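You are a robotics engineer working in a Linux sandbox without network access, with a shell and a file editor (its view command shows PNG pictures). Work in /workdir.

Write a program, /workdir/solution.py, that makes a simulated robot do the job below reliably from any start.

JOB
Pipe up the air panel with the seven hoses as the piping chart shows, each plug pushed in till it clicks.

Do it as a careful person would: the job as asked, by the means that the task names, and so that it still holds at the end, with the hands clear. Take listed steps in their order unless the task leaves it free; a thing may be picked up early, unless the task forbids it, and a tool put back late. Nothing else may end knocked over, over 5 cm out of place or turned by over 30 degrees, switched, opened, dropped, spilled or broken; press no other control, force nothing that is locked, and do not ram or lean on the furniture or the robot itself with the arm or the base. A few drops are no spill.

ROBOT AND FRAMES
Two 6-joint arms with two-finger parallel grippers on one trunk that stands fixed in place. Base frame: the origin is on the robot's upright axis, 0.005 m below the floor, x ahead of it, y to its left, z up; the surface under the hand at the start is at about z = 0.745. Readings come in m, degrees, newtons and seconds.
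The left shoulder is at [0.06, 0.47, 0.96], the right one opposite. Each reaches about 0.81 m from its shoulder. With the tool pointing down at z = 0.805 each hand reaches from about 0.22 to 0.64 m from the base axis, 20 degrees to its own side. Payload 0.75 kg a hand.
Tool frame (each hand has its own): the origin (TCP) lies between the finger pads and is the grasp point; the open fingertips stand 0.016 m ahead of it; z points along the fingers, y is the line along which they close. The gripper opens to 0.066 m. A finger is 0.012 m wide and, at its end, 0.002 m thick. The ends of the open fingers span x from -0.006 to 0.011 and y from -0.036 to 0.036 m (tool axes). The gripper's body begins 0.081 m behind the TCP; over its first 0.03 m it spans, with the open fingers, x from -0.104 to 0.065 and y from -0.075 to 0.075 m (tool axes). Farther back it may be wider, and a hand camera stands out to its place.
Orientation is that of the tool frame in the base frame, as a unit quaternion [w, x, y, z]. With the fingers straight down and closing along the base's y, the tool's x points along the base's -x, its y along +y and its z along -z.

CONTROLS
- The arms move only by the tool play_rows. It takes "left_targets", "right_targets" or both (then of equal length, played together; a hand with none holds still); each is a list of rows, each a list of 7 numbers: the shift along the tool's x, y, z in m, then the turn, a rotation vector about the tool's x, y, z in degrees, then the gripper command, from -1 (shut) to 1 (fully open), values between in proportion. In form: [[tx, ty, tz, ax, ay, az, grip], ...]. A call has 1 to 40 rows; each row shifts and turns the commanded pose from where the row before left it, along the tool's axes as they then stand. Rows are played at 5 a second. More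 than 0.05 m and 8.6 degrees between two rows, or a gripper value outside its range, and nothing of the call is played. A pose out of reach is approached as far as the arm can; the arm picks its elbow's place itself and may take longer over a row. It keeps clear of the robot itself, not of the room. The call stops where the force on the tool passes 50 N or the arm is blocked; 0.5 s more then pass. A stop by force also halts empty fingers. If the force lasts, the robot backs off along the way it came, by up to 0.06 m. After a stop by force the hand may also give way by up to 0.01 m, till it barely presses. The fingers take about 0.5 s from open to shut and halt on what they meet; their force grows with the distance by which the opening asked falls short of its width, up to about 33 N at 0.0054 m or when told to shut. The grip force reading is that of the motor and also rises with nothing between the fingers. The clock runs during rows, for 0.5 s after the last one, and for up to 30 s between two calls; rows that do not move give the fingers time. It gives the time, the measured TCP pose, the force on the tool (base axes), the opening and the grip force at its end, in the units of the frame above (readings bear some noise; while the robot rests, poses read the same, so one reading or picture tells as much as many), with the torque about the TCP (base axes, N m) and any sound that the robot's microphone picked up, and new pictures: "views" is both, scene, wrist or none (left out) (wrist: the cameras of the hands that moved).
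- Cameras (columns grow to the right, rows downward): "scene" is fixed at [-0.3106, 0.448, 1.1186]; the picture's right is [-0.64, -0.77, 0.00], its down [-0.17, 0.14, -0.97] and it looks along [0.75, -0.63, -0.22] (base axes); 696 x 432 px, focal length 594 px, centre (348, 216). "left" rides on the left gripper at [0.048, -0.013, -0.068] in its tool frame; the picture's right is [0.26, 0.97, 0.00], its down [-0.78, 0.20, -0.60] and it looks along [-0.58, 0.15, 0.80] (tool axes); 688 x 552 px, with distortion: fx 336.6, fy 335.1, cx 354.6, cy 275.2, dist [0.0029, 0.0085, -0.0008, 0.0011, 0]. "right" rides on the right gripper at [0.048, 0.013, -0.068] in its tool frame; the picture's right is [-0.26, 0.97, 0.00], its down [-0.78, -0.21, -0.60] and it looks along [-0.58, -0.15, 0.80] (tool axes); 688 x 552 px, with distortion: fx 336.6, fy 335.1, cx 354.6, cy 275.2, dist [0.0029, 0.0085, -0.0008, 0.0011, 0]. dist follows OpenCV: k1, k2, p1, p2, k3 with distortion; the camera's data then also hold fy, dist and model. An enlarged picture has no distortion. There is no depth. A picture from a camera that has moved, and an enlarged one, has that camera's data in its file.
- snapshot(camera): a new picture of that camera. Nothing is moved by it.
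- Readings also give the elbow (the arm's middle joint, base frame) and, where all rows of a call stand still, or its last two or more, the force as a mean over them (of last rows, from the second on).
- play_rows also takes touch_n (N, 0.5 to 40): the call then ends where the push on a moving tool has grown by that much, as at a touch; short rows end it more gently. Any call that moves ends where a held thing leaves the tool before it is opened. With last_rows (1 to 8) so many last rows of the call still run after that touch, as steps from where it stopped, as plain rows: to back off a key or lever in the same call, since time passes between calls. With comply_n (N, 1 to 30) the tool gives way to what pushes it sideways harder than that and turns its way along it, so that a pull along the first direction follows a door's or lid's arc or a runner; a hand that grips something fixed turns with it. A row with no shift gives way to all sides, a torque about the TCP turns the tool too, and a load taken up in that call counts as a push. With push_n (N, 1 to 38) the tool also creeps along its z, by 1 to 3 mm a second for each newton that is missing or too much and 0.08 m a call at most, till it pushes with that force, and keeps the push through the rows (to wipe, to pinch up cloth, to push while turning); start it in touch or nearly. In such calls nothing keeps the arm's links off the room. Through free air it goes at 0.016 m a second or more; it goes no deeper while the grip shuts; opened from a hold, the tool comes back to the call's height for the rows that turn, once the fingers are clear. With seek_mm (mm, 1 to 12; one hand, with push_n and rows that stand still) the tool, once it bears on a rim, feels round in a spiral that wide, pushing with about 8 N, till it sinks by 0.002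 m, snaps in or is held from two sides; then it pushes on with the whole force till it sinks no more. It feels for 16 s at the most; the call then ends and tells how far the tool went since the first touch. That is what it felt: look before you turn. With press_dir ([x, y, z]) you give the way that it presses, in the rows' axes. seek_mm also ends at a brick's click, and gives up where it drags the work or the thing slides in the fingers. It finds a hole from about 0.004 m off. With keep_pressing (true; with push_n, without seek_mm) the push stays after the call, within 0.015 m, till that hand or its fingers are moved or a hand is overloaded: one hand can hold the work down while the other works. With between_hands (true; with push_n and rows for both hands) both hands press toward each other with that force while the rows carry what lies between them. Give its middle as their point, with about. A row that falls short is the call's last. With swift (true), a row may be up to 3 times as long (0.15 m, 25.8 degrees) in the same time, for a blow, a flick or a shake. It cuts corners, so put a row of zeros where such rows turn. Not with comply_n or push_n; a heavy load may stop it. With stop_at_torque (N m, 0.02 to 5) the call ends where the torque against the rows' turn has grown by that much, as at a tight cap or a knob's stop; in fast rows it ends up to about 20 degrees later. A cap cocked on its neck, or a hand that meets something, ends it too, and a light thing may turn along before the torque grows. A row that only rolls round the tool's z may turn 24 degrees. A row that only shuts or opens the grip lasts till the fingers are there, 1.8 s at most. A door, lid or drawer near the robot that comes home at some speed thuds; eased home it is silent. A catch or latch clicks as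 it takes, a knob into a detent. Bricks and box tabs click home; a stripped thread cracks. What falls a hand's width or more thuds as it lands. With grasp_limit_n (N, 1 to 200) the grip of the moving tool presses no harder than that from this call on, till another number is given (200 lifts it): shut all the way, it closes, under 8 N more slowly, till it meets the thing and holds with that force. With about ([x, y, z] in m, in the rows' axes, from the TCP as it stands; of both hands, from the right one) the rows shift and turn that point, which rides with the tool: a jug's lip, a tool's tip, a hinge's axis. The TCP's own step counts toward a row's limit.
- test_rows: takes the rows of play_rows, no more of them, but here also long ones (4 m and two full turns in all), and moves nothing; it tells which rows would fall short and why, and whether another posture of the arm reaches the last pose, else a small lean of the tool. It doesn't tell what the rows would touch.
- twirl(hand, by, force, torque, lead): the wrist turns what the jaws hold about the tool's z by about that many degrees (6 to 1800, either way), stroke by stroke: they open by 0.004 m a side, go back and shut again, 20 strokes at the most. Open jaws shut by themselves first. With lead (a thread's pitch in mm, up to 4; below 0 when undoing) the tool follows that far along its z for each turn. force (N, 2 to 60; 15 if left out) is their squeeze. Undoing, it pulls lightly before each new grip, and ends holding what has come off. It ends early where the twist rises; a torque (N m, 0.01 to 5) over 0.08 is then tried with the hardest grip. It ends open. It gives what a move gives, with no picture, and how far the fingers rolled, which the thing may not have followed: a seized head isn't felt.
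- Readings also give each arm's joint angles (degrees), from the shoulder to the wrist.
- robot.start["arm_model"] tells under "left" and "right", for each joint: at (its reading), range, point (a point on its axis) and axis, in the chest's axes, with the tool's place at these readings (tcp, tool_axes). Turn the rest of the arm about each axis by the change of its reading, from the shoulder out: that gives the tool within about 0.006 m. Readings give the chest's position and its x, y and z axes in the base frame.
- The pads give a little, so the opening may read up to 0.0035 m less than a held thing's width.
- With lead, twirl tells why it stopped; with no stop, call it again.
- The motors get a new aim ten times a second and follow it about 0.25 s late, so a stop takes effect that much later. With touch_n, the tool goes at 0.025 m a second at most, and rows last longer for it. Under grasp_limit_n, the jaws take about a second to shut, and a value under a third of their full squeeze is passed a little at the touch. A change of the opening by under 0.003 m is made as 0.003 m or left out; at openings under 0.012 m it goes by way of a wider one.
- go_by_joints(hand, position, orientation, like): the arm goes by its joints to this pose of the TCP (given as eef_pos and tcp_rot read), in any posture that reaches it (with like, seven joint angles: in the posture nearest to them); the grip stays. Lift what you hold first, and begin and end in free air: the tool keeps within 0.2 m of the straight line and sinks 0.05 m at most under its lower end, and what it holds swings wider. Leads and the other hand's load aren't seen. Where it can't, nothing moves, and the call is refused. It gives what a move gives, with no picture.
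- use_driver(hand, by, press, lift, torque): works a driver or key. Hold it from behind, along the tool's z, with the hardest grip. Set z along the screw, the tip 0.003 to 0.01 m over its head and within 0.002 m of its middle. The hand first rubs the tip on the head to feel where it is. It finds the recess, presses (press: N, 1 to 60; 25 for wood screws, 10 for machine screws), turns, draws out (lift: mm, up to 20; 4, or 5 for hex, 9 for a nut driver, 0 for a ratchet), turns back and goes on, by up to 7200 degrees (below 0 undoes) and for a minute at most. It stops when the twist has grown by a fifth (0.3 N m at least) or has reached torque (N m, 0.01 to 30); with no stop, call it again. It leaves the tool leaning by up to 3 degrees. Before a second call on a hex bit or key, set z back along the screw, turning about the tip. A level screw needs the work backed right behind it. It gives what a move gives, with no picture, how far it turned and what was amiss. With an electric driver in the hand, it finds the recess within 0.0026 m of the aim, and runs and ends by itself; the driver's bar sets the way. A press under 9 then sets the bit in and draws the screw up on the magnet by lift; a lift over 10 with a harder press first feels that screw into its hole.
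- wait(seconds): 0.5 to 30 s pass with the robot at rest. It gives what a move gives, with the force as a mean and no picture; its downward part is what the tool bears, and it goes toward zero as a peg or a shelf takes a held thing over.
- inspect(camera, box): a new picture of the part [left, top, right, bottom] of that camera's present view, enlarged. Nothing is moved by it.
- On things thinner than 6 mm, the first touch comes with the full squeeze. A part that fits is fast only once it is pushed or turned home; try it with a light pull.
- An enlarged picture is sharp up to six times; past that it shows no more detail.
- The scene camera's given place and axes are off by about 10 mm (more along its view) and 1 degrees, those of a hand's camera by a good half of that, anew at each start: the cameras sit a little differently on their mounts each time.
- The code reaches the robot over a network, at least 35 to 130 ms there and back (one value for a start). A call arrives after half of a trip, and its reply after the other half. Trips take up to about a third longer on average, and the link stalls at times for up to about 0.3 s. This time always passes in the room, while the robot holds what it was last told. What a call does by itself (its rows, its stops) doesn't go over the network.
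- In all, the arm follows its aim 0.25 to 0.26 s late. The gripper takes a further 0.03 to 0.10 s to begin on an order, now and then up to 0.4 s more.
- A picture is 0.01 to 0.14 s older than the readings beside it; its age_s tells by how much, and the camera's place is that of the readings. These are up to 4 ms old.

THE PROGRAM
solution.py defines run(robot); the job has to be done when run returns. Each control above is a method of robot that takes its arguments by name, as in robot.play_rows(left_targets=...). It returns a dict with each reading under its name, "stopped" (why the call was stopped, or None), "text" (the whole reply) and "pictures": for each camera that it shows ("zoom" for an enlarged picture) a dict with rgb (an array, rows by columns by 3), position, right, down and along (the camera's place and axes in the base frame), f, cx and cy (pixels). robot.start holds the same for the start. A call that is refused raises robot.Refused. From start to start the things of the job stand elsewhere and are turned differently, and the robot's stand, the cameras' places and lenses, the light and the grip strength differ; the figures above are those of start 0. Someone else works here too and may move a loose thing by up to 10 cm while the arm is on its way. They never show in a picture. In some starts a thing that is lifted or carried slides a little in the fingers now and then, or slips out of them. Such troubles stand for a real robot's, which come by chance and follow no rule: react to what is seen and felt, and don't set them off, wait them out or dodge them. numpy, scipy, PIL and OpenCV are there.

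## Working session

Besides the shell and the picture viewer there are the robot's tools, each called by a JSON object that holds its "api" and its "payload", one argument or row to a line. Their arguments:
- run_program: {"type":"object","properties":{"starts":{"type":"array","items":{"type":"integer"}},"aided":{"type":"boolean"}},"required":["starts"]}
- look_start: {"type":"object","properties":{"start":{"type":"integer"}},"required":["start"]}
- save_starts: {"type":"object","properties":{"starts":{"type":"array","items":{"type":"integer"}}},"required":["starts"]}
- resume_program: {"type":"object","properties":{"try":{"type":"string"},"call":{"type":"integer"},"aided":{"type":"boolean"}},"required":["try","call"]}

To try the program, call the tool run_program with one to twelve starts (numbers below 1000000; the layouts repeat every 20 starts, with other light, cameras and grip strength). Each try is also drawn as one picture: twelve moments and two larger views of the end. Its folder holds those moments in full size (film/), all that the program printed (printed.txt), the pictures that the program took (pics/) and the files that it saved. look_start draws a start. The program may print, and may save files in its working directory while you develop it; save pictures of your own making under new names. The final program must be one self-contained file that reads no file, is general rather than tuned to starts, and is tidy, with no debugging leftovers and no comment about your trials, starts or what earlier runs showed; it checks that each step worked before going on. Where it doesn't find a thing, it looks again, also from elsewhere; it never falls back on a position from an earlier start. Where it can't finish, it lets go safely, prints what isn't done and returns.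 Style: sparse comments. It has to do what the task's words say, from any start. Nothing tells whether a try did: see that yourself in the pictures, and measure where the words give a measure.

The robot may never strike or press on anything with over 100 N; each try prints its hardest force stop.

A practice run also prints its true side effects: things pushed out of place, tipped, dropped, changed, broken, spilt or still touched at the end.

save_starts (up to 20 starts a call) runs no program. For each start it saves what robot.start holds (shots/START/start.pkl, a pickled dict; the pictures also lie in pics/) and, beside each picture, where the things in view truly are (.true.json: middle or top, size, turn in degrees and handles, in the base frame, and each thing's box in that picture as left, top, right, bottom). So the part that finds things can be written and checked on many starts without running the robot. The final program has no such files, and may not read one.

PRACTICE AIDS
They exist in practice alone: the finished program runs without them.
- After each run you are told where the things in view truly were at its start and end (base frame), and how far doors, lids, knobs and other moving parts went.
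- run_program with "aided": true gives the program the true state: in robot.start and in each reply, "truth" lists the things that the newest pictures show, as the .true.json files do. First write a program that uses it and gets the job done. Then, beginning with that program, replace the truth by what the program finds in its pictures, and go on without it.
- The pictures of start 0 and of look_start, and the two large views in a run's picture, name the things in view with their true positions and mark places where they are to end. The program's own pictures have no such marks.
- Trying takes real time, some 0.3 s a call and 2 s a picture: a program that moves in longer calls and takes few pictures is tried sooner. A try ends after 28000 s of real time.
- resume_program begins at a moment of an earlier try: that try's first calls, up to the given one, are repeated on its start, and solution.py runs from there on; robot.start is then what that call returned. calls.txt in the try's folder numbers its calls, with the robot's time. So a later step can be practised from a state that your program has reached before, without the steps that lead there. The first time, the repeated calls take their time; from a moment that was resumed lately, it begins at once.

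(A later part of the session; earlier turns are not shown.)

View /tmp/m.png

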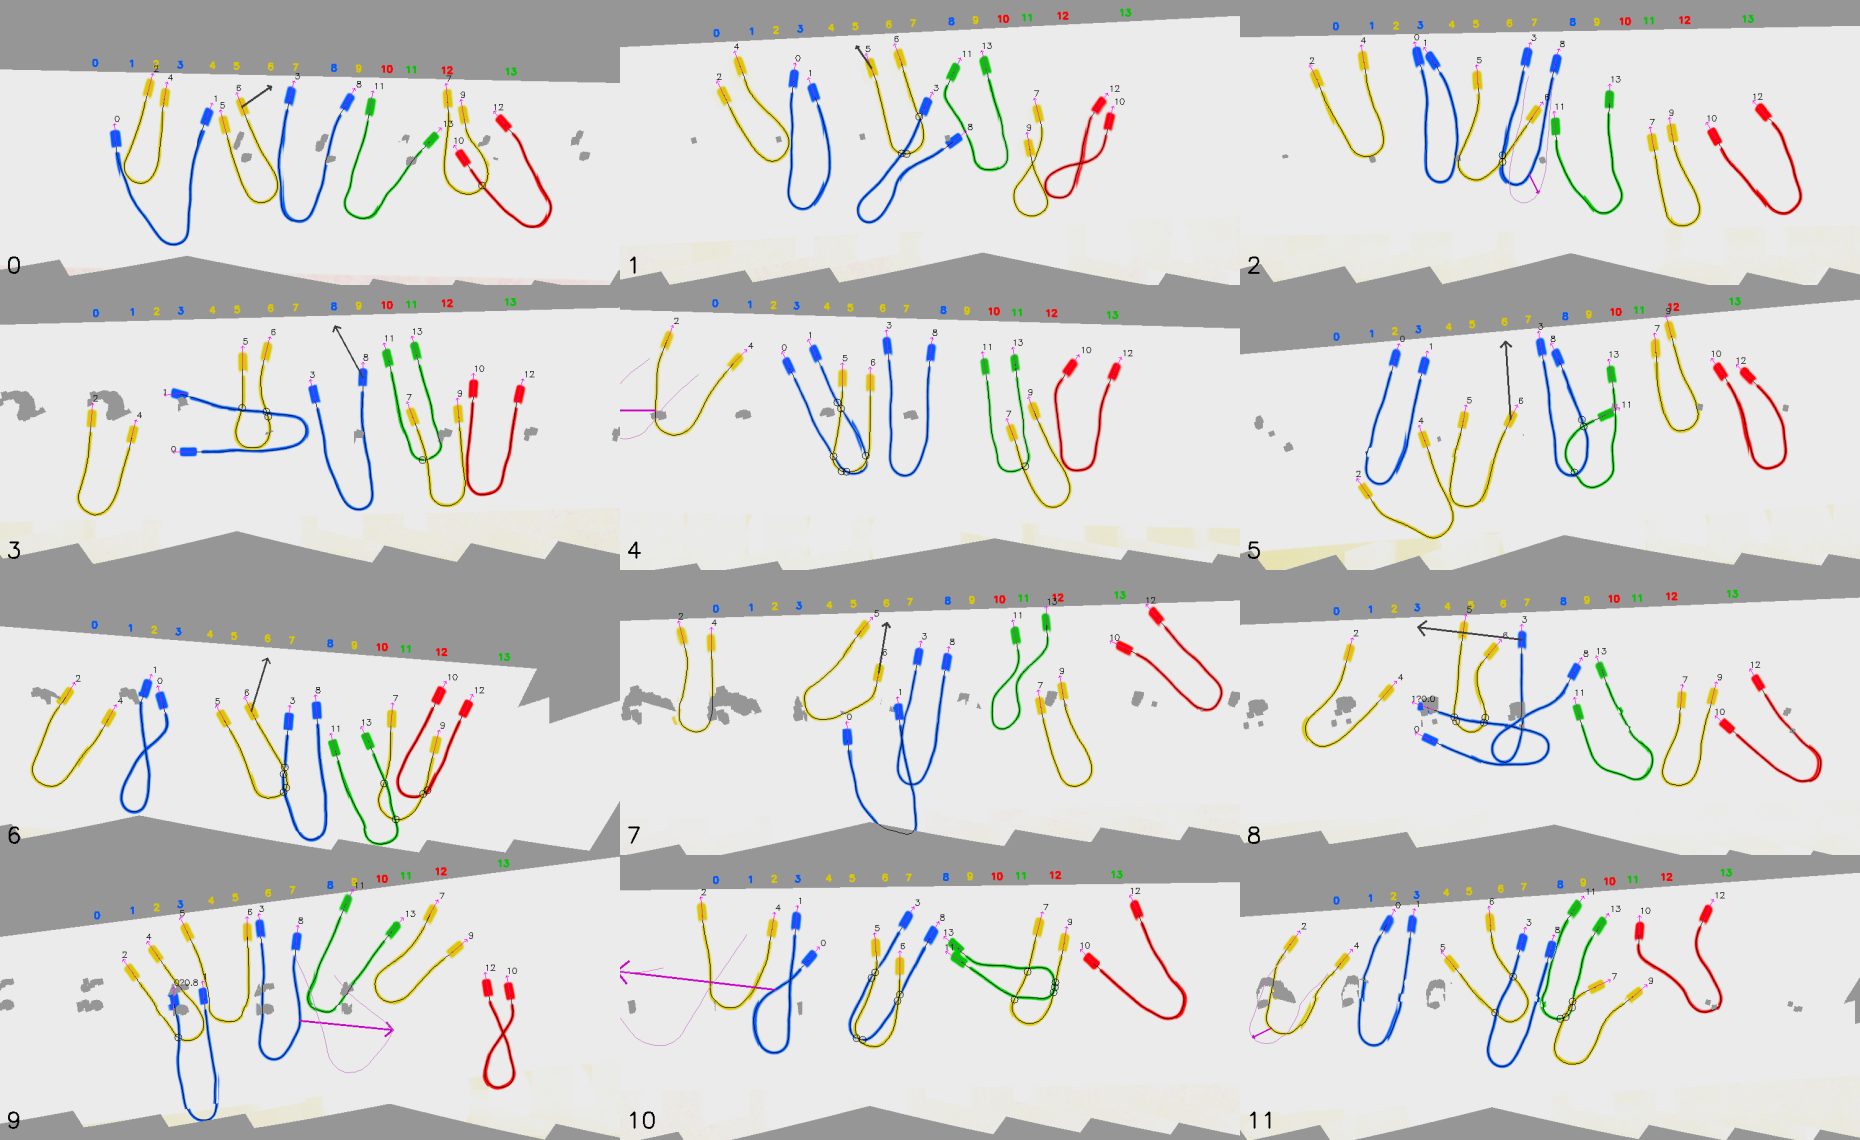

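```bash
cd /workdir && cat build.sh && wc -l src/*.py && cat src/a_base.py src/b_arm.py
```

```text
cd /workdir; cat src/[a-j]_*.py src/y_dbg.py src/y_map.py src/dev.py > solution.py
  191 src/a_base.py
  172 src/b_arm.py
  242 src/c_panel.py
   95 src/d_plug.py
   34 src/dev.py
   52 src/e_cal.py
  332 src/f_table.py
  257 src/g_plan.py
  134 src/h_hand.py
   90 src/i_ins.py
   93 src/j_job.py
   38 src/y_cal.py
   22 src/y_dbg.py
   24 src/y_map.py
   42 src/y_pick.py
   10 src/y_res.py
   12 src/z_e1.py
   37 src/z_exp6.py
   12 src/z_exp7.py
   24 src/z_exp8.py
 1913 total
"""Pipe up the air panel: calibrate on its labels, trace the hoses, push each plug home."""
import itertools
from collections import namedtuple

import cv2
import numpy as np
from scipy import ndimage as ndi
from scipy.optimize import least_squares
from scipy.spatial.transform import Rotation

MM = 0.001
UP = np.array([0.0, 0.0, 1.0])
JOINTS = [0, 1, 3, 4, 5, 6]

PORTS = ["REGULATOR OUT", "MANIFOLD IN", "MANIFOLD 1", "MANIFOLD 2", "START 1 IN", "START 1 OUT",
         "START 2 IN", "START 2 OUT", "VALVE P", "VALVE X", "VALVE A", "VALVE B",
         "CYLINDER DOWN", "CYLINDER UP"]
CHART = [("blue", 0, 1), ("blue", 3, 8), ("yellow", 2, 4), ("yellow", 5, 6), ("yellow", 7, 9),
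         ("red", 10, 12), ("green", 11, 13)]

# Proportions of the panel and the plugs; their size and place are measured.
# Panel axes: x into the ports, y along the row of labels, z up from the manifold's top.
PORT_Y = np.array([4.4, -52, -89.73, -127.56, -176.87, -214.86, -267.4, -305.56, -365.9,
                   -404.24, -442.51, -480.8, -536.02, -634.72]) * MM
LABEL_Z = np.array([5.7] + [0] * 7 + [1.9] * 4 + [7.8] * 2) * MM
LABEL_SIZE = np.array([12.35, 28.5]) * MM
CORNERS = np.array([[1, 1], [1, -1], [-1, -1], [-1, 1]]) * 0.5
LABELS = np.c_[0 * PORT_Y, PORT_Y, LABEL_Z][:, None] + np.c_[CORNERS * LABEL_SIZE, np.zeros(4)]
MOUTHS = np.c_[np.full(14, -19.9 * MM), PORT_Y, np.full(14, -13.6 * MM)]
TABLE_Z = -44.2 * MM
SLEEVE_R, SLEEVE_HALF, STEM_END, FERRULE_END = 6.6 * MM, 12.35 * MM, 25 * MM, 20 * MM
BEVEL, BORE_R, HOSE_R = 0.45 * MM, 3.7 * MM, 2 * MM
# One finger in tool axes, from its inner face outward: its end, and a section farther back.
FINGER = np.array([[-1.8, 0, 16], [8, 0, 16], [8, 2, 16], [-1.8, 2, 16],
                   [-13.5, 3.6, -14], [13.9, 3.6, -14], [13.9, 16, -14], [-13.5, 16, -14]]) * MM


def rot(w):
    return Rotation.from_rotvec(w).as_matrix()


def rotvec(R):
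    return Rotation.from_matrix(R).as_rotvec()


def unit(v):
    return v / (np.linalg.norm(v, axis=-1, keepdims=True) + 1e-12)


def norm(v):
    return np.linalg.norm(v, axis=-1)


def apply(R, v):
    return np.einsum("...ij,...j->...i", R, v)


def wrap(a):
    return (a + np.pi) % (2 * np.pi) - np.pi


def heading(a):
    return np.stack([np.cos(a), np.sin(a), 0 * np.asarray(a)], -1)


def tool_axes(yaw=0.0, pitch=0.0, roll=0.0):
    """Fingers down, leaning by pitch toward the heading yaw and rolled about it (degrees)."""
    angles = np.stack(np.broadcast_arrays(yaw, roll, -np.asarray(pitch)), -1)
    return Rotation.from_euler("ZXY", angles, degrees=True).as_matrix() * [-1, 1, -1]


def fingers(opening, length=1.0):
    one = np.r_[FINGER[:4], FINGER[:4] + length * (FINGER[4:] - FINGER[:4])] + [0, opening / 2, 0]
    return np.array([one, one * [1, -1, 1]])


class Chain:
    """Kinematics of one arm; all methods take batches."""

    def __init__(self, model, chest):
        self.at = np.radians(model["at"])[JOINTS]
        self.range = np.radians(model["range"])[JOINTS]
        self.points = np.array(model["point"])[JOINTS] + chest
        self.axes = unit(np.array(model["axis"])[JOINTS])
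        self.skews = np.cross(np.eye(3), self.axes[:, None])
        self.tcp = np.array(model["tcp"]) + chest
        self.tool = rot(rotvec(np.array(model["tool_axes"]).T))
        self.shoulder = self.points[1]

    def frames(self, q):
        turn = (np.asarray(q) - self.at)[..., None, None]
        steps = np.eye(3) + np.sin(turn) * self.skews + (1 - np.cos(turn)) * (self.skews @ self.skews)
        R, t = np.eye(3), np.zeros(3)
        axes, points = np.zeros((2,) + turn.shape[:-2] + (3,))
        for i in range(6):
            axes[..., i, :], points[..., i, :] = R @ self.axes[i], R @ self.points[i] + t
            R = R @ steps[..., i, :, :]
            t = points[..., i, :] - R @ self.points[i]
        return R @ self.tcp + t, R @ self.tool, axes, points

    def fk(self, q):
        return self.frames(q)[:2]

    def jacobian(self, q):
        p, R, axes, points = self.frames(q)
        return p, R, np.swapaxes(np.concatenate([np.cross(axes, p[..., None, :] - points), axes], -1), -1, -2)

    def ik(self, p, R, q):
        for _ in range(40):
            p1, R1, J = self.jacobian(q)
            e = np.concatenate([p - p1, rotvec(R @ np.swapaxes(R1, -1, -2))], -1)
            if np.abs(e).max() < 1e-6:
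                break
            Jt = np.swapaxes(J, -1, -2)
            d = np.linalg.solve(Jt @ J + 2e-5 * np.eye(6), Jt @ e[..., None])[..., 0]
            q = q + d * 0.4 / np.maximum(0.4, np.abs(d).max(-1, keepdims=True))
        return q, np.abs(e).max(-1) < 1e-4

    def solve(self, p, R):
        """Elbow-up posture for a pose, and how far it is from trouble (radians; < 0: unusable)."""
        p, R = np.asarray(p, float), np.asarray(R)
        out = p - 0.2 * R[..., 2] - self.shoulder
        bearing = np.arctan2(out[..., 1], out[..., 0])
        roll = wrap(np.arctan2(-R[..., 1, 0], -R[..., 0, 0]) - bearing)
        sign = np.sign(self.axes[0, 2])
        seed = np.stack(np.broadcast_arrays(sign * bearing, 0.3, 1.4, 0.0, 1.2, roll * self.roll_sign()), -1)
        q, ok = self.ik(p, R, seed)
        q = wrap(q)
        room = np.minimum(q - self.range[:, 0], self.range[:, 1] - q).min(-1)
        room = np.minimum.reduce([room, q[..., 2] - 0.45, q[..., 4] - 0.15, 1.5 - np.abs(q[..., 3])])
        return q, np.where(ok, room, -1.0)

    def roll_sign(self):
        return -np.sign(self.axes[5] @ self.tool[:, 2])

    def weight_torque(self, q):
        p, R, axes, points = self.frames(q)
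        upper = 0.35 * points[..., 1, :] + 0.65 * points[..., 2, :]
        fore = 0.4 * points[..., 2, :] + 0.6 * points[..., 4, :]
        torque = 0
        for weight, last, centre in ((7.8, 1, upper), (7.2, 2, fore), (7.8, 5, p + R @ [-0.008, 0, -0.11])):
            moment = np.cross(centre[..., None, :] - points, -weight * UP)
            torque = torque + (axes * moment).sum(-1) * (np.arange(6) <= last)
        return torque


class View:
    """A picture of a hand's camera; place and axes are set from the arm's calibration."""

    def __init__(self, picture, arm):
        self.rgb, self.arm, self.q, self.opening = picture["rgb"], arm, arm.q.copy(), arm.opening
        self.focal = np.array([picture["f"], picture.get("fy", picture["f"])], float)
        self.centre = np.array([picture["cx"], picture["cy"]], float)
        self.dist = np.array(picture.get("dist", np.zeros(5)), float)
        self.size = np.array(self.rgb.shape[1::-1])
        self.ids, self.corners, self.quads = np.zeros(0, int), np.zeros((0, 4, 2)), None
        self.place()

    def place(self):
        self.eye, self.R = self.arm.camera(self.q)

    def pixels(self, local):
        n = local[..., :2] / np.maximum(local[..., 2:], 1e-3)
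        k1, k2, p1, p2, k3 = self.dist
        x, y = n[..., 0], n[..., 1]
        r2 = np.minimum(x * x + y * y, 3.0)
        gain = 1 + r2 * (k1 + r2 * (k2 + r2 * k3))
        bent = np.stack([x * gain + 2 * p1 * x * y + p2 * (r2 + 2 * x * x),
                         y * gain + 2 * p2 * x * y + p1 * (r2 + 2 * y * y)], -1)
        return bent * self.focal + self.centre

    def project(self, points):
        return self.pixels((points - self.eye) @ self.R)

    def normalised(self, uv):
        K = np.array([[self.focal[0], 0, self.centre[0]], [0, self.focal[1], self.centre[1]], [0, 0, 1]])
        uv = np.asarray(uv, float)
        return cv2.undistortPoints(uv.reshape(-1, 1, 2), K, self.dist).reshape(uv.shape)

    def on_level(self, n, z):
        rays = np.concatenate([n, np.ones(n.shape[:-1] + (1,))], -1) @ self.R.T
        return self.eye + rays * ((z - self.eye[2]) / np.minimum(rays[..., 2:], -1e-3))

    def inside(self, uv, margin=3):
        return ((uv > margin) & (uv < self.size - 1 - margin)).all(-1)

    def hidden(self, uv):
        t, M = self.arm.mount()
        hulls = [cv2.convexHull(np.float32(f)) for f in self.pixels((fingers(self.opening, 1.5) - t) @ M)]
        return np.array([max(cv2.pointPolygonTest(h, (float(u), float(v)), True) for h in hulls)
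                         for u, v in uv]) > -0.005 * self.focal[0]


class Arm:
    """One arm. Poses are true ones; q and cmd are in the motors' own readings."""

    # Joint offsets, give under weight, shift and turn of the camera, blur of label edges.
    SPREAD = np.r_[[0.035] * 6, [0.004] * 3, [0.01] * 3, [0.006] * 3, [0.012] * 3, 0.3]
    STIFFNESS = np.array([70.0, 265, 230, 54, 112, 30])

    def __init__(self, robot, name):
        start = robot.start
        self.robot, self.name, self.side = robot, name, 1 if name == "left" else -1
        self.chain = Chain(start["arm_model"][name], np.array(start["chest position"]))
        picture = start["pictures"][name]
        self.mount_t = self.chain.tool.T @ (picture["position"] - self.chain.tcp)
        self.mount_R = self.chain.tool.T @ self.camera_axes(picture)
        self.par = np.zeros(len(self.SPREAD))
        self.play = np.radians([0.36, 0.8, 0.5, 0.25, 0.15, 0.25])
        self.grip, self.parked, self.clicked = 1.0, False, False
        self.other = self.blind = self.lead = None
        self.read(start)
        self.cmd = self.q.copy()

    @staticmethod
    def camera_axes(picture):
        return rot(rotvec(np.array([picture["right"], picture["down"], picture["along"]]).T))

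    def read(self, reply):
        self.reply = reply
        self.clicked |= any(line.startswith("heard") and ("snap" in line or "click" in line)
                            for line in reply.get("text", "").splitlines())
        self.opening = reply[self.name + "_gripper_width"]
        q = np.radians(reply[self.name + "_joint angles"])[JOINTS]
        picture = reply["pictures"].get(self.name)
        if picture is None:
            w, *xyz = reply[self.name + "_tcp_rot"]
            p, R = np.array(reply[self.name + "_eef_pos"]), Rotation.from_quat([*xyz, w]).as_matrix()
            weights = np.array([1 / 0.05e-3] * 3 + [1 / 0.6e-3] * 3)
        else:
            R = self.camera_axes(picture) @ self.mount_R.T
            p = picture["position"] - R @ self.mount_t
            weights = np.array([1 / 0.04e-3] * 3 + [1 / 0.1e-3] * 3)
        p0, R0, J = self.chain.jacobian(q)
        A, e = J * weights[:, None], np.r_[p - p0, rotvec(R @ R0.T)] * weights
        self.q = q + np.linalg.solve(A.T @ A + np.eye(6) / 0.5e-3 ** 2, A.T @ e)

    def true_joints(self, q, par=None):
        par = self.par if par is None else par
        return q + par[:6] + par[6:12] * self.chain.weight_torque(q)

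    def reading_for(self, true):
        q = true - self.par[:6]
        return q - self.par[6:12] * self.chain.weight_torque(q)

    def mount(self, par=None):
        par = self.par if par is None else par
        return self.mount_t + par[12:15], rot(par[15:18]) @ self.mount_R

    def pose(self):
        return self.chain.fk(self.true_joints(self.q))

    def camera(self, q, par=None):
        p, R = self.chain.fk(self.true_joints(q, par))
        t, M = self.mount(par)
        return p + R @ t, R @ M

    def rows(self, commands):
        p, R = self.chain.fk(np.vstack([self.cmd, commands]))
        back = np.swapaxes(R[:-1], -1, -2)
        return np.c_[apply(back, np.diff(p, axis=0)), np.degrees(rotvec(back @ R[1:])), np.full(len(back), self.grip)]

    def send(self, commands, learn=0.0, **options):
        """Play motor commands; True unless stopped. Rows are relative to a command that can't be
        read, so after free moves its estimate is drawn toward what the joints' lag implies."""
        commands = np.atleast_2d(commands)
        before = np.vstack([self.cmd, commands])
        for first in range(0, len(commands), 40):
            part = commands[first:first + 40]
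            self.read(self.robot.play_rows(**{self.name + "_targets": self.rows(part).tolist()}, **options))
            self.cmd, self.parked = part[-1], False
            if self.reply["stopped"]:
                self.cmd = self.q.copy()
                return False
        if learn:
            lag, last = self.cmd - self.q, before[-1] - before[max(0, len(before) - 5)]
            expected = np.where(np.abs(last) > 0.002, np.sign(last) * self.play, np.clip(lag, -self.play, self.play))
            gain = 1.0 if np.abs(expected - lag).max() > 0.03 else learn * np.array([1, 1, 1, 0.7, 0.7, 0.7])
            self.cmd = self.cmd + gain * (expected - lag)
        return True

    def sweep(self, command, pace=1.0, start=None):
        start = self.cmd if start is None else start
        p, R = self.chain.fk(np.linspace(start, command, 21))
        need = 20 * max(norm(np.diff(p, axis=0)).max() / 0.045,
                        norm(rotvec(np.swapaxes(R[:-1], -1, -2) @ R[1:])).max() / 0.14) / pace
        steps = np.r_[0.5, np.ones(max(0, int(np.ceil(need - 1.3)))), 0.6, 0.2] if need > 0.3 else np.ones(1)
        return start + (np.cumsum(steps) / steps.sum())[:, None] * (command - start)

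    def goal(self, p, R):
        true, room = self.chain.solve(p, R)
        return self.reading_for(true) if room > -0.1 else None

    def move(self, p, R, pace=1.0, straight=False, **options):
        goal = self.goal(p, R)
        if goal is None:
            return False
        commands = self.sweep(goal + self.play * np.clip((goal - self.q) / 0.002, -1, 1), pace)
        if straight:
            part = (norm(commands - self.cmd) / max(1e-9, norm(commands[-1] - self.cmd)))[:, None]
            seeds = self.q + part * (goal - self.q)
            ends = self.chain.fk(np.array([self.q, goal]))[0]
            path, ok = self.chain.ik(ends[0] + part * (ends[1] - ends[0]), self.chain.fk(seeds)[1], seeds)
            if ok.all():
                commands = commands + path - seeds
        return self.send(commands, learn=0.6, **options)

    def approach(self, p, R, way, run_up=7 * MM, within=0.6 * MM, tries=3, **options):
        """Come to a pose along a direction so that every joint ends on a known side of its friction."""
        goal, back = self.goal(p, R), self.goal(p - way * run_up, R)
        if goal is None or back is None:
            return np.inf
        sense = np.sign(goal - back + 1e-9)
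        back = goal - sense * np.maximum(np.abs(goal - back), np.radians([0.25, 0.2, 0.25, 0.5, 0.5, 0.5]))
        self.lead = sense * self.play
        for _ in range(tries):
            first = self.sweep(back + self.play * np.sign(back - self.q), 0.5)
            last = self.lead + back + np.array([0, 0.35, 0.7, 0.9, 1])[:, None] * (goal - back)
            if not self.send(np.vstack([first, last]), learn=1.0, **options):
                return np.inf
            miss = self.pose()[0] - p
            error = max(norm(miss - way * (miss @ way)), abs(miss @ way) / 2)
            if error < within:
                break
        return error

    def advance(self, shift, count=3, **options):
        """Go on from an approach by a shift, the joints keeping their lag."""
        p, R = self.chain.fk(self.q)
        path = self.chain.ik(p + np.linspace(0, 1, count + 1)[1:, None] * shift, R, np.tile(self.q, (count, 1)))[0]
        return self.send(path + self.cmd - self.q, **options)

    def bend(self, force, point):
        """How far the soft joints give under a force at a point."""
        p, _, J = self.chain.jacobian(self.true_joints(self.q))
        return J.T @ np.r_[force, np.cross(point - p, force)] / self.STIFFNESS

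    def set_opening(self, width):
        self.grip = float(np.clip(width / 0.033 - 1, -1, 1))

    def look(self):
        self.reply = self.robot.wait(seconds=0.5)
        picture = self.robot.snapshot(camera=self.name)
        self.read({**self.reply, "pictures": picture["pictures"]})
        return self.view()

    def view(self):
        return View(self.reply["pictures"][self.name], self)

    def zoom(self, view, point, factor):
        half = view.size / factor / 2
        centre = np.clip(view.project(point), half, view.size - half)
        box = [int(v) for v in (*(centre - half), *(centre + half))]
        return View(self.robot.inspect(camera=self.name, box=box)["pictures"]["zoom"], self)

    def facing(self, point, distance, R):
        """TCP place from which the camera sees the point between the fingers."""
        t = self.mount()[0]
        return point - R @ (t - unit(t) * distance)

    def park(self):
        if not self.parked:
            self.parked = self.move([0.33, 0.52 * self.side, 1.0], tool_axes())
```

```bash
cd /workdir && cat src/c_panel.py src/d_plug.py src/e_cal.py
```

```text
def edge_offsets(field, uv, normals, reach, step=0.5):
    """Where the field falls most steeply along each normal: offsets (pixels) and slopes."""
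    s = np.arange(-reach, reach + 0.01, step)
    at = uv[:, None] + s[:, None] * normals[:, None]
    slope = -np.gradient(ndi.map_coordinates(field, [at[..., 1], at[..., 0]], order=1, mode="nearest"), step, axis=1)
    peak = slope.max(1)
    w = np.maximum(slope - 0.5 * peak[:, None], 0) * (np.abs(s - s[slope.argmax(1)][:, None]) < 3) + 1e-9
    return (w * s).sum(1) / w.sum(1), peak


def refine_quad(field, quad):
    for _ in range(2):
        lines = []
        for a, b in zip(quad, np.roll(quad, -1, 0)):
            length, along = norm(b - a), unit(b - a)
            out = np.array([along[1], -along[0]])
            out *= np.sign(out @ (a - quad.mean(0)))
            trim = min(2.5, length / 4)
            t = np.linspace(trim, length - trim, max(4, int(length / 1.5)))
            e, _ = edge_offsets(field, a + t[:, None] * along, np.tile(out, (len(t), 1)), 3, 0.25)
            miss = 0 * t
            for _ in range(4):
                line = np.polyfit(t, e, 1, w=1 / np.hypot(1, miss / 0.25))
                miss = e - np.polyval(line, t)
            if np.median(np.abs(miss)) > 0.3:
                return None
            lines.append(np.cross([*(a + line[1] * out), 1], [*(b + np.polyval(line, length) * out), 1]))
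        corners = np.cross(np.roll(lines, 1, 0), lines)
        if np.abs(corners[:, :2] - quad * corners[:, 2:]).max() > 6 * np.abs(corners[:, 2]).min():
            return None
        quad = corners[:, :2] / corners[:, 2:]
    return quad


def find_labels(view):
    """Corners of the yellow, lettered rectangles, in normalised picture coordinates."""
    f = cv2.GaussianBlur(view.rgb.astype(np.float32), (0, 0), 0.7)
    yellow = np.minimum(f[..., 0], f[..., 1]) - f[..., 2]
    mask = ((yellow > 35) & (yellow > 0.28 * f.max(2))).astype(np.uint8)
    found = []
    for contour in cv2.findContours(mask, cv2.RETR_EXTERNAL, cv2.CHAIN_APPROX_NONE)[0]:
        hull = cv2.convexHull(contour)
        area = cv2.contourArea(hull)
        if area < 130 or len(hull) < 4 or cv2.contourArea(contour) < 0.55 * area:
            continue
        quad = cv2.approxPolyN(hull, 4, ensure_convex=True).reshape(-1, 2).astype(np.float32)
        if len(quad) != 4 or cv2.contourArea(quad) > 1.15 * area or not view.inside(quad).all():
            continue
        inner = cv2.fillConvexPoly(0 * mask, np.int32(np.round(0.2 * quad.mean(0) + 0.8 * quad)), 1)
        dark, light = np.percentile(f[..., 1][inner > 0], [4, 70])
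        quad = refine_quad(yellow, quad.astype(float)) if dark < 0.75 * light else None
        if quad is not None:
            found.append(view.normalised(quad))
    return found


def order_corners(corners, model):
    return corners[norm((model - model.mean(0))[:, None] - (corners - corners.mean(0))).argmin(1)]


def find_fingertips(arm, views):
    """The fingertips' corners in tool axes and where the camera sees them; also the fingers' mask."""
    view = views[0]
    light = np.percentile([v.rgb.max(2) for v in views], 65, axis=0).astype(np.float32)
    level = np.median(light[:120])
    shade = -np.minimum(cv2.GaussianBlur(light, (0, 0), 0.8), 0.85 * level)
    dark = ndi.label(ndi.binary_opening(np.percentile([v.rgb.max(2) for v in views], 80, axis=0) < 0.55 * level))[0]
    arm.blind = ndi.binary_dilation((dark > 0) & np.isin(dark, dark[-3]), iterations=5)
    t, M = arm.mount()
    shape = fingers(view.opening, 0.6)

    def corners(d):
        return (shape - t - d[:3]) @ rot(d[3:]) @ M

    edges = []
    for k, uv in enumerate(view.pixels(corners(np.zeros(6)))):
        hull = cv2.convexHull(np.float32(uv), returnPoints=False).ravel()
        edges += [(k, a, b) for a, b in zip(hull, np.roll(hull, 1)) if min(a, b) < 4 and norm(uv[a] - uv[b]) > 15]
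    k, a, b = np.repeat(edges, 10, axis=0).T
    part = np.tile(np.linspace(0.15, 0.85, 10), len(edges))[:, None]

    def outline(d):
        uv = view.pixels(corners(d))
        normals = unit(uv[k, b] - uv[k, a])[:, ::-1] * [1, -1]
        normals *= np.sign((normals * (uv[k, a] - uv.mean(1)[k])).sum(1))[:, None]
        return uv[k, a] + part * (uv[k, b] - uv[k, a]), normals

    d = np.zeros(6)
    for reach in (24, 12, 5, 3):
        uv, normals = outline(d)
        seen = uv + edge_offsets(shade, uv, normals, reach)[0][:, None] * normals
        fit = least_squares(lambda x: np.r_[((outline(x)[0] - seen) * normals).sum(1), x[:3] / 0.01, x[3:] / 0.005],
                            d, x_scale=MM, loss="cauchy", f_scale=reach / 4)
        d = fit.x
    local = corners(d)[:, :2].reshape(-1, 3)
    return (shape[:, :2].reshape(-1, 3), local[:, :2] / local[:, 2:]) if np.median(np.abs(fit.fun)) < 1.5 else None


class Panel:
    """Place, turn and size of the panel, fitted together with the errors of both arms."""

    def __init__(self, arms):
        self.arms, self.views, self.tips = arms, [], {}
        self.par = np.array([0.55, 0.25, 0.785, 0.0, 1.0])

    def world(self, points, par=None):
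        par = self.par if par is None else par
        return (points * par[4]) @ rot(UP * par[3]).T + par[:3]

    def local(self, points):
        n = points.shape[-1]
        return (points - self.par[:n]) @ rot(UP * self.yaw)[:n, :n]

    @property
    def scale(self):
        return self.par[4]

    @property
    def yaw(self):
        return self.par[3]

    @property
    def inward(self):
        return heading(self.yaw)

    @property
    def table(self):
        return self.par[2] + TABLE_Z * self.scale

    def mouth(self, port):
        return self.world(MOUTHS[port])

    def guess(self, views):
        """Name the labels by the pattern of their gaps, before anything is calibrated."""
        rows = []
        for view in views:
            view.quads = find_labels(view)
            flat = [(quad, view.on_level(quad, self.par[2])[:, :2]) for quad in view.quads]
            flat = [(quad, order_corners(quad, quad), xy) for quad, xy in flat
                    if np.all(np.abs(np.ptp(xy, axis=0) / LABEL_SIZE - 1.05) < [0.45, 0.25])]
            if len(flat) >= 4:
                rows.append((view, [f[0] for f in flat], np.array([f[2] for f in flat])))
        middles, gains = np.arange(-0.4, 0.4, 0.002), np.arange(0.85, 1.2, 0.01)
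        model = middles[:, None, None] + gains[:, None] * (PORT_Y - PORT_Y.mean())
        scores = [np.maximum(0, 1 - (np.abs(model[..., None] - xy[..., 1].mean(1)).min(2) / 0.006) ** 2).sum(-1)
                  for _, _, xy in rows]
        if not rows:
            return False
        best = sum(ndi.maximum_filter(s, (21, 13)) for s in scores)
        i, j = np.unravel_index(ndi.gaussian_filter(best, 3).argmax(), best.shape)
        near = (np.abs(middles - middles[i]) < 0.027)[:, None] & (np.abs(gains - gains[j]) < 0.1)
        front = []
        for (view, quads, xy), score in zip(rows, scores):
            gaps = np.abs(model[np.unravel_index((score * near).argmax(), score.shape)][:, None] - xy[..., 1].mean(1))
            x = xy[..., 0].mean(1)
            keep = np.flatnonzero((gaps.min(0) < 0.007) & (np.abs(x - np.median(x)) < 0.04))
            if len(keep) >= 4:
                view.ids = gaps.argmin(0)[keep]
                view.corners = np.array([quads[k][norm((CORNERS * LABEL_SIZE)[:, None] - (xy[k] - xy[k].mean(0))).argmin(1)]
                                         for k in keep])
                front.append(np.median(x[keep]))
                self.views.append(view)
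        if len({i for view in self.views for i in view.ids}) < 9:
            self.views = []
            return False
        self.par[:2] = np.median(front), middles[i] - PORT_Y.mean() * gains[j]
        self.par[4] = gains[j]
        self.fit()
        return True

    def match(self, view, slack):
        """Name the labels of a view from the calibration; slack in metres."""
        if view.quads is None:
            view.quads = find_labels(view)
        local = (self.world(LABELS) - view.eye) @ view.R
        depth = np.maximum(local[..., 2:], 1e-3)
        model, ids, corners = local[..., :2] / depth, [], []
        for quad in view.quads:
            i = norm(model.mean(1) - quad.mean(0)).argmin()
            quad = order_corners(quad, model[i])
            miss = (quad - model[i]) * depth[i]
            shift = miss.mean(0)
            if norm(shift) < slack and np.abs(miss - shift).max() < 0.4 * MM + 0.1 * slack + depth[i, 0, 0] / view.focal[0]:
                ids.append(i)
                corners.append(quad)
        view.ids, view.corners = np.array(ids, int), np.array(corners).reshape(-1, 4, 2)
        return len(ids)

    @staticmethod
    def label_misses(points, corners, eye, R, blur):
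        local = (points - eye[..., None, :]) @ R
        n = local[..., :2] / local[..., 2:]
        return n - (unit(np.roll(n, 1, 1) - n) + unit(np.roll(n, -1, 1) - n)) * blur - corners

    def fit(self):
        data = []
        for arm in self.arms:
            views = [v for v in self.views if v.arm is arm and len(v.ids)]
            if views:
                owner = np.concatenate([[k] * len(v.ids) for k, v in enumerate(views)])
                data.append((arm, np.array([v.q for v in views]), owner, np.concatenate([v.ids for v in views]),
                             np.concatenate([v.corners for v in views]), np.array([v.focal[0] for v in views])[owner]))

        def misses(x):
            labels, out = self.world(LABELS, x[:5]), [(x[:5] - self.par) / [0.1, 0.1, 0.05, 0.1, 0.1]]
            for (arm, q, owner, ids, corners, focal), par in zip(data, x[5:].reshape(len(data), -1)):
                eye, R = arm.camera(q, par)
                e = 336 * self.label_misses(labels[ids], corners, eye[owner], R[owner], (par[18] / focal)[:, None, None])
                shared = np.stack([np.bincount(owner, v) / np.bincount(owner) for v in e.mean(1).T], -1)
                out += [2.5 * (e - shared[owner, None]).ravel(), 1.5 * shared.ravel(), par / Arm.SPREAD]
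                if self.tips.get(arm):
                    points, seen = self.tips[arm]
                    t, M = arm.mount(par)
                    local = (points - t) @ M
                    out.append(2 * 336 * (local[:, :2] / local[:, 2:] - seen).ravel())
            return np.concatenate(out)

        x = np.concatenate([self.par] + [d[0].par for d in data])
        x = least_squares(misses, x, x_scale=np.r_[[0.01] * 5, np.tile(Arm.SPREAD, len(data))],
                          loss="soft_l1", f_scale=2.0, max_nfev=15).x
        self.par = x[:5]
        for d, par in zip(data, x[5:].reshape(len(data), -1)):
            d[0].par = par
        for view in self.views:
            view.place()
        return np.median(np.abs(misses(x)))

    def settle(self, view):
        """Correct the view's own place by the labels that it shows."""
        if not self.match(view, 4 * MM):
            return False
        points, blur = self.world(LABELS)[view.ids], view.arm.par[18] / view.focal[0]

        def misses(d):
            e = self.label_misses(points, view.corners, view.eye + d[:3], view.R @ rot(d[3:]), blur)
            return np.r_[e.ravel() * view.focal[0] / 0.25, d[:3] / (0.5 * MM), d[3:] / 0.002]

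        d = least_squares(misses, np.zeros(6), x_scale=MM, loss="soft_l1", f_scale=2.0).x
        view.eye, view.R = view.eye + d[:3], view.R @ rot(d[3:])
        return True


TINTS = {"blue": (-1, 0, 1), "yellow": (0.5, 0.5, -1), "red": (1, -0.7, -0.3), "green": (-0.8, 1, -0.2)}
# Hue and its leeway (degrees), and the chroma that counts in full.
HUES = {"blue": (218, 38, 0.38), "yellow": (49, 30, 0.5), "red": (-2, 30, 0.42), "green": (135, 42, 0.22)}


def colour_scores(rgb, grey):
    r, g, b = np.moveaxis(cv2.GaussianBlur(rgb.astype(np.float32), (0, 0), 0.6) / np.float32(grey), -1, 0)
    chroma = r - (g + b) / 2 + 0.866j * (g - b)
    size, hue = np.abs(chroma), np.angle(chroma)
    return np.array([np.clip((size - 0.04) / full, 0, 1)
                     * np.clip(2.2 * (1 - np.abs(wrap(hue - np.radians(middle))) / np.radians(leeway)), 0, 1)
                     for middle, leeway, full in HUES.values()], np.float32)


def sleeve_outline(centre, axis, eye, scale):
    """Points of the sleeve's silhouette and the tangents there."""
    r, half = (SLEEVE_R - BEVEL) * scale, (SLEEVE_HALF - BEVEL) * scale
    ahead = (eye - centre) @ axis
    toward = eye - centre - ahead * axis
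    graze = np.arccos(min(0.99, r / norm(toward)))
    u = unit(toward)
    w = np.cross(axis, u)
    along = np.linspace(-0.88, 0.88, 12) * half
    arcs = [np.pi + np.r_[-1.3:-0.7:5j, 0.7:1.3:5j] if ahead * end > half + 0.3 * norm(toward)
            else np.linspace(-0.7, 0.7, 10) * graze + np.pi * (ahead * end > half) for end in (-1, 1)]
    angle = np.r_[[graze] * 12, [-graze] * 12, arcs[0], arcs[1]][:, None]
    t = np.r_[along, along, [-half] * 10, [half] * 10][:, None]
    tangents = np.where(np.arange(44)[:, None] < 24, axis, np.cos(angle) * w - np.sin(angle) * u)
    points = centre + t * axis + r * (np.cos(angle) * u + np.sin(angle) * w)
    out = unit(np.cross(tangents, points - eye))
    return points + BEVEL * scale * out * np.sign((out * (points - centre)).sum(1))[:, None], tangents


def fit_sleeve(view, colour, centre, frame, spread, scale, search):
    """Fit a plug's sleeve to its edges. frame: columns along, across and over the plug;
    spread: how far it may lie off along these, and be turned about the last two."""
    field = cv2.GaussianBlur(view.rgb.astype(np.float32) @ np.float32(TINTS[colour]), (0, 0), 1.0)

    def placed(d):
        return centre + frame @ d[:3], rot(frame[:, 1:] @ d[3:]) @ frame[:, 0]

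    d, reach = np.zeros(5), search * view.focal[0] / norm(centre - view.eye)
    while True:
        c, a = placed(d)
        points, tangents = sleeve_outline(c, a, view.eye, scale)
        uv = view.project(points)
        normals = unit(view.project(points + 1e-4 * tangents) - uv)[:, ::-1] * [1, -1]
        normals *= np.sign(((uv - view.project(c)) * normals).sum(1))[:, None]
        offsets, slope = edge_offsets(field, uv, normals, reach)
        free = view.inside(uv) & ~view.hidden(uv)
        good = free & (slope > max(1.5, 0.2 * np.percentile(slope, 80)))
        seen = uv + offsets[:, None] * normals

        def misses(x):
            return ((view.project(sleeve_outline(*placed(x), view.eye, scale)[0]) - seen) * normals).sum(1)

        soft = max(0.5, reach / 6)
        d = least_squares(lambda x: np.r_[misses(x)[good], 0.5 * x / spread], d, x_scale=spread,
                          loss="cauchy", f_scale=soft, max_nfev=12).x
        if reach <= 3:
            view.dbg = (view.project(sleeve_outline(*placed(d), view.eye, scale)[0]), seen[good])  # dbg
            return (*placed(d), (good & (np.abs(misses(d)) < 1.0)).sum() / max(16, free.sum()))
        reach = max(3, reach / 2)


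def fit_bore(view, mouth, inward, scale):
    """Where the port's mouth is seen, from the inner edge of its blue ring; None if unsure."""
    field = -cv2.GaussianBlur(view.rgb.astype(np.float32) @ np.float32(TINTS["blue"]), (0, 0), 1.2)
    angle = np.linspace(0, 2 * np.pi, 48, endpoint=False)[:, None]
    spokes = np.cos(angle) * np.cross(UP, inward) + np.sin(angle) * UP
    rim = view.project(mouth + spokes * BORE_R * scale)
    normals = unit(np.roll(rim, 1, 0) - np.roll(rim, -1, 0))[:, ::-1] * [1, -1]
    normals *= np.sign(((rim - rim.mean(0)) * normals).sum(1))[:, None]
    per_mm = MM * view.focal[0] / ((mouth - view.eye) @ view.R[:, 2])
    grid = np.arange(-3.5, 3.6, 0.25) * per_mm
    shifts = np.stack(np.meshgrid(grid, grid), -1).reshape(-1, 1, 2)
    inner, outer = (ndi.map_coordinates(field, np.moveaxis(rim + shifts + side * normals, -1, 0)[::-1], order=1,
                                        mode="nearest") for side in (-0.4 * per_mm, 0.4 * per_mm))
    shift = shifts[np.clip(inner - outer, -25, 25).sum(1).argmax(), 0]
    for reach in (5, 3):
        uv = rim + shift
        offsets, slope = edge_offsets(field, uv, normals, reach)
        good = (slope > max(1.5, 0.3 * np.percentile(slope, 80))) & ~view.hidden(uv) & view.inside(uv)
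        if good.sum() < 18:
            return None
        A = np.c_[normals, np.ones(48)][good]
        fit = least_squares(lambda d: np.r_[A @ d - offsets[good], d[2]], np.zeros(3), loss="cauchy", f_scale=0.7)
        shift = shift + fit.x[:2]
    view.dbg = (rim + shift, (uv + offsets[:, None] * normals)[good])  # dbg
    if (np.abs(fit.fun) < 1.2).sum() < 18:
        return None
    ray = unit(view.R @ np.r_[view.normalised(view.project(mouth) + shift), 1])
    return view.eye + ray * ((mouth - view.eye) @ ray)


STATIONS = [0.63, 0.49, 0.35, 0.21, 0.07, -0.07, -0.21, -0.35, -0.49, -0.63]


def overlook(arms, stations, x=0.385):
    """Pictures of the table from over these values of y."""
    views = {}
    for arm in sorted(arms, key=lambda a: a.parked):
        R = tool_axes(0, -22, -9 * arm.side)
        own = sorted((y for y in stations if y * arm.side > 0), key=abs)
        if own and abs(arm.pose()[0][1]) > abs(np.mean(own)):
            own.reverse()
        for y in own:
            if abs(y) < 0.3:
                arm.other.park()
            arm.grip = 1.0
            if arm.move(arm.facing(np.array([x, y, 0.74]), 0.31, R), R, views="wrist"):
                views[y] = arm.view()
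    return views


def calibrate(arms, panel):
    """Find the panel, then look at its labels from many sides to learn the arms' errors."""
    for x in (0.385, 0.42, 0.35):
        survey = overlook(arms, STATIONS[1:-1], x)
        if panel.guess(survey.values()):
            break
    else:
        return None
    panel.views += [view for view in survey.values() if view not in panel.views]
    slants = [(35, 0, 0, 0.2), (-35, 5, 10, 0.14), (0, -20, -10, 0.13), (50, 0, -15, 0.17), (-40, 5, -20, 0.2),
              (0, 15, -10, 0.25)]
    for arm in sorted(arms, key=lambda a: a.parked):
        arm.other.park()
        own = [i for i in range(14) if panel.mouth(i)[1] * arm.side > -0.05][::arm.side]
        plan = [(own[k * len(own) // 6], *slant) for k, slant in enumerate(slants)]
        plan += [(i, 0, 15, -np.clip(30 - 90 * panel.mouth(i)[1] * arm.side, 0, 30), 0.135) for i in own[::-1]]
        for k, (i, yaw, pitch, roll, distance) in enumerate(plan):
            R = tool_axes(yaw * arm.side, pitch, roll * arm.side)
            target = panel.world(LABELS[i].mean(0)) - 0.02 * panel.inward
            if arm.move(arm.facing(target, distance, R), R, views="wrist"):
                panel.views.append(arm.view())
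                panel.match(panel.views[-1], 14 * MM)
            if k in (1, 4):
                panel.fit()
        panel.tips[arm] = find_fingertips(arm, [v for v in panel.views if v.arm is arm])
    for slack in (8 * MM, 4 * MM):
        panel.fit()
        for view in panel.views:
            panel.match(view, slack)
    return survey if panel.fit() < 1.0 else None
```

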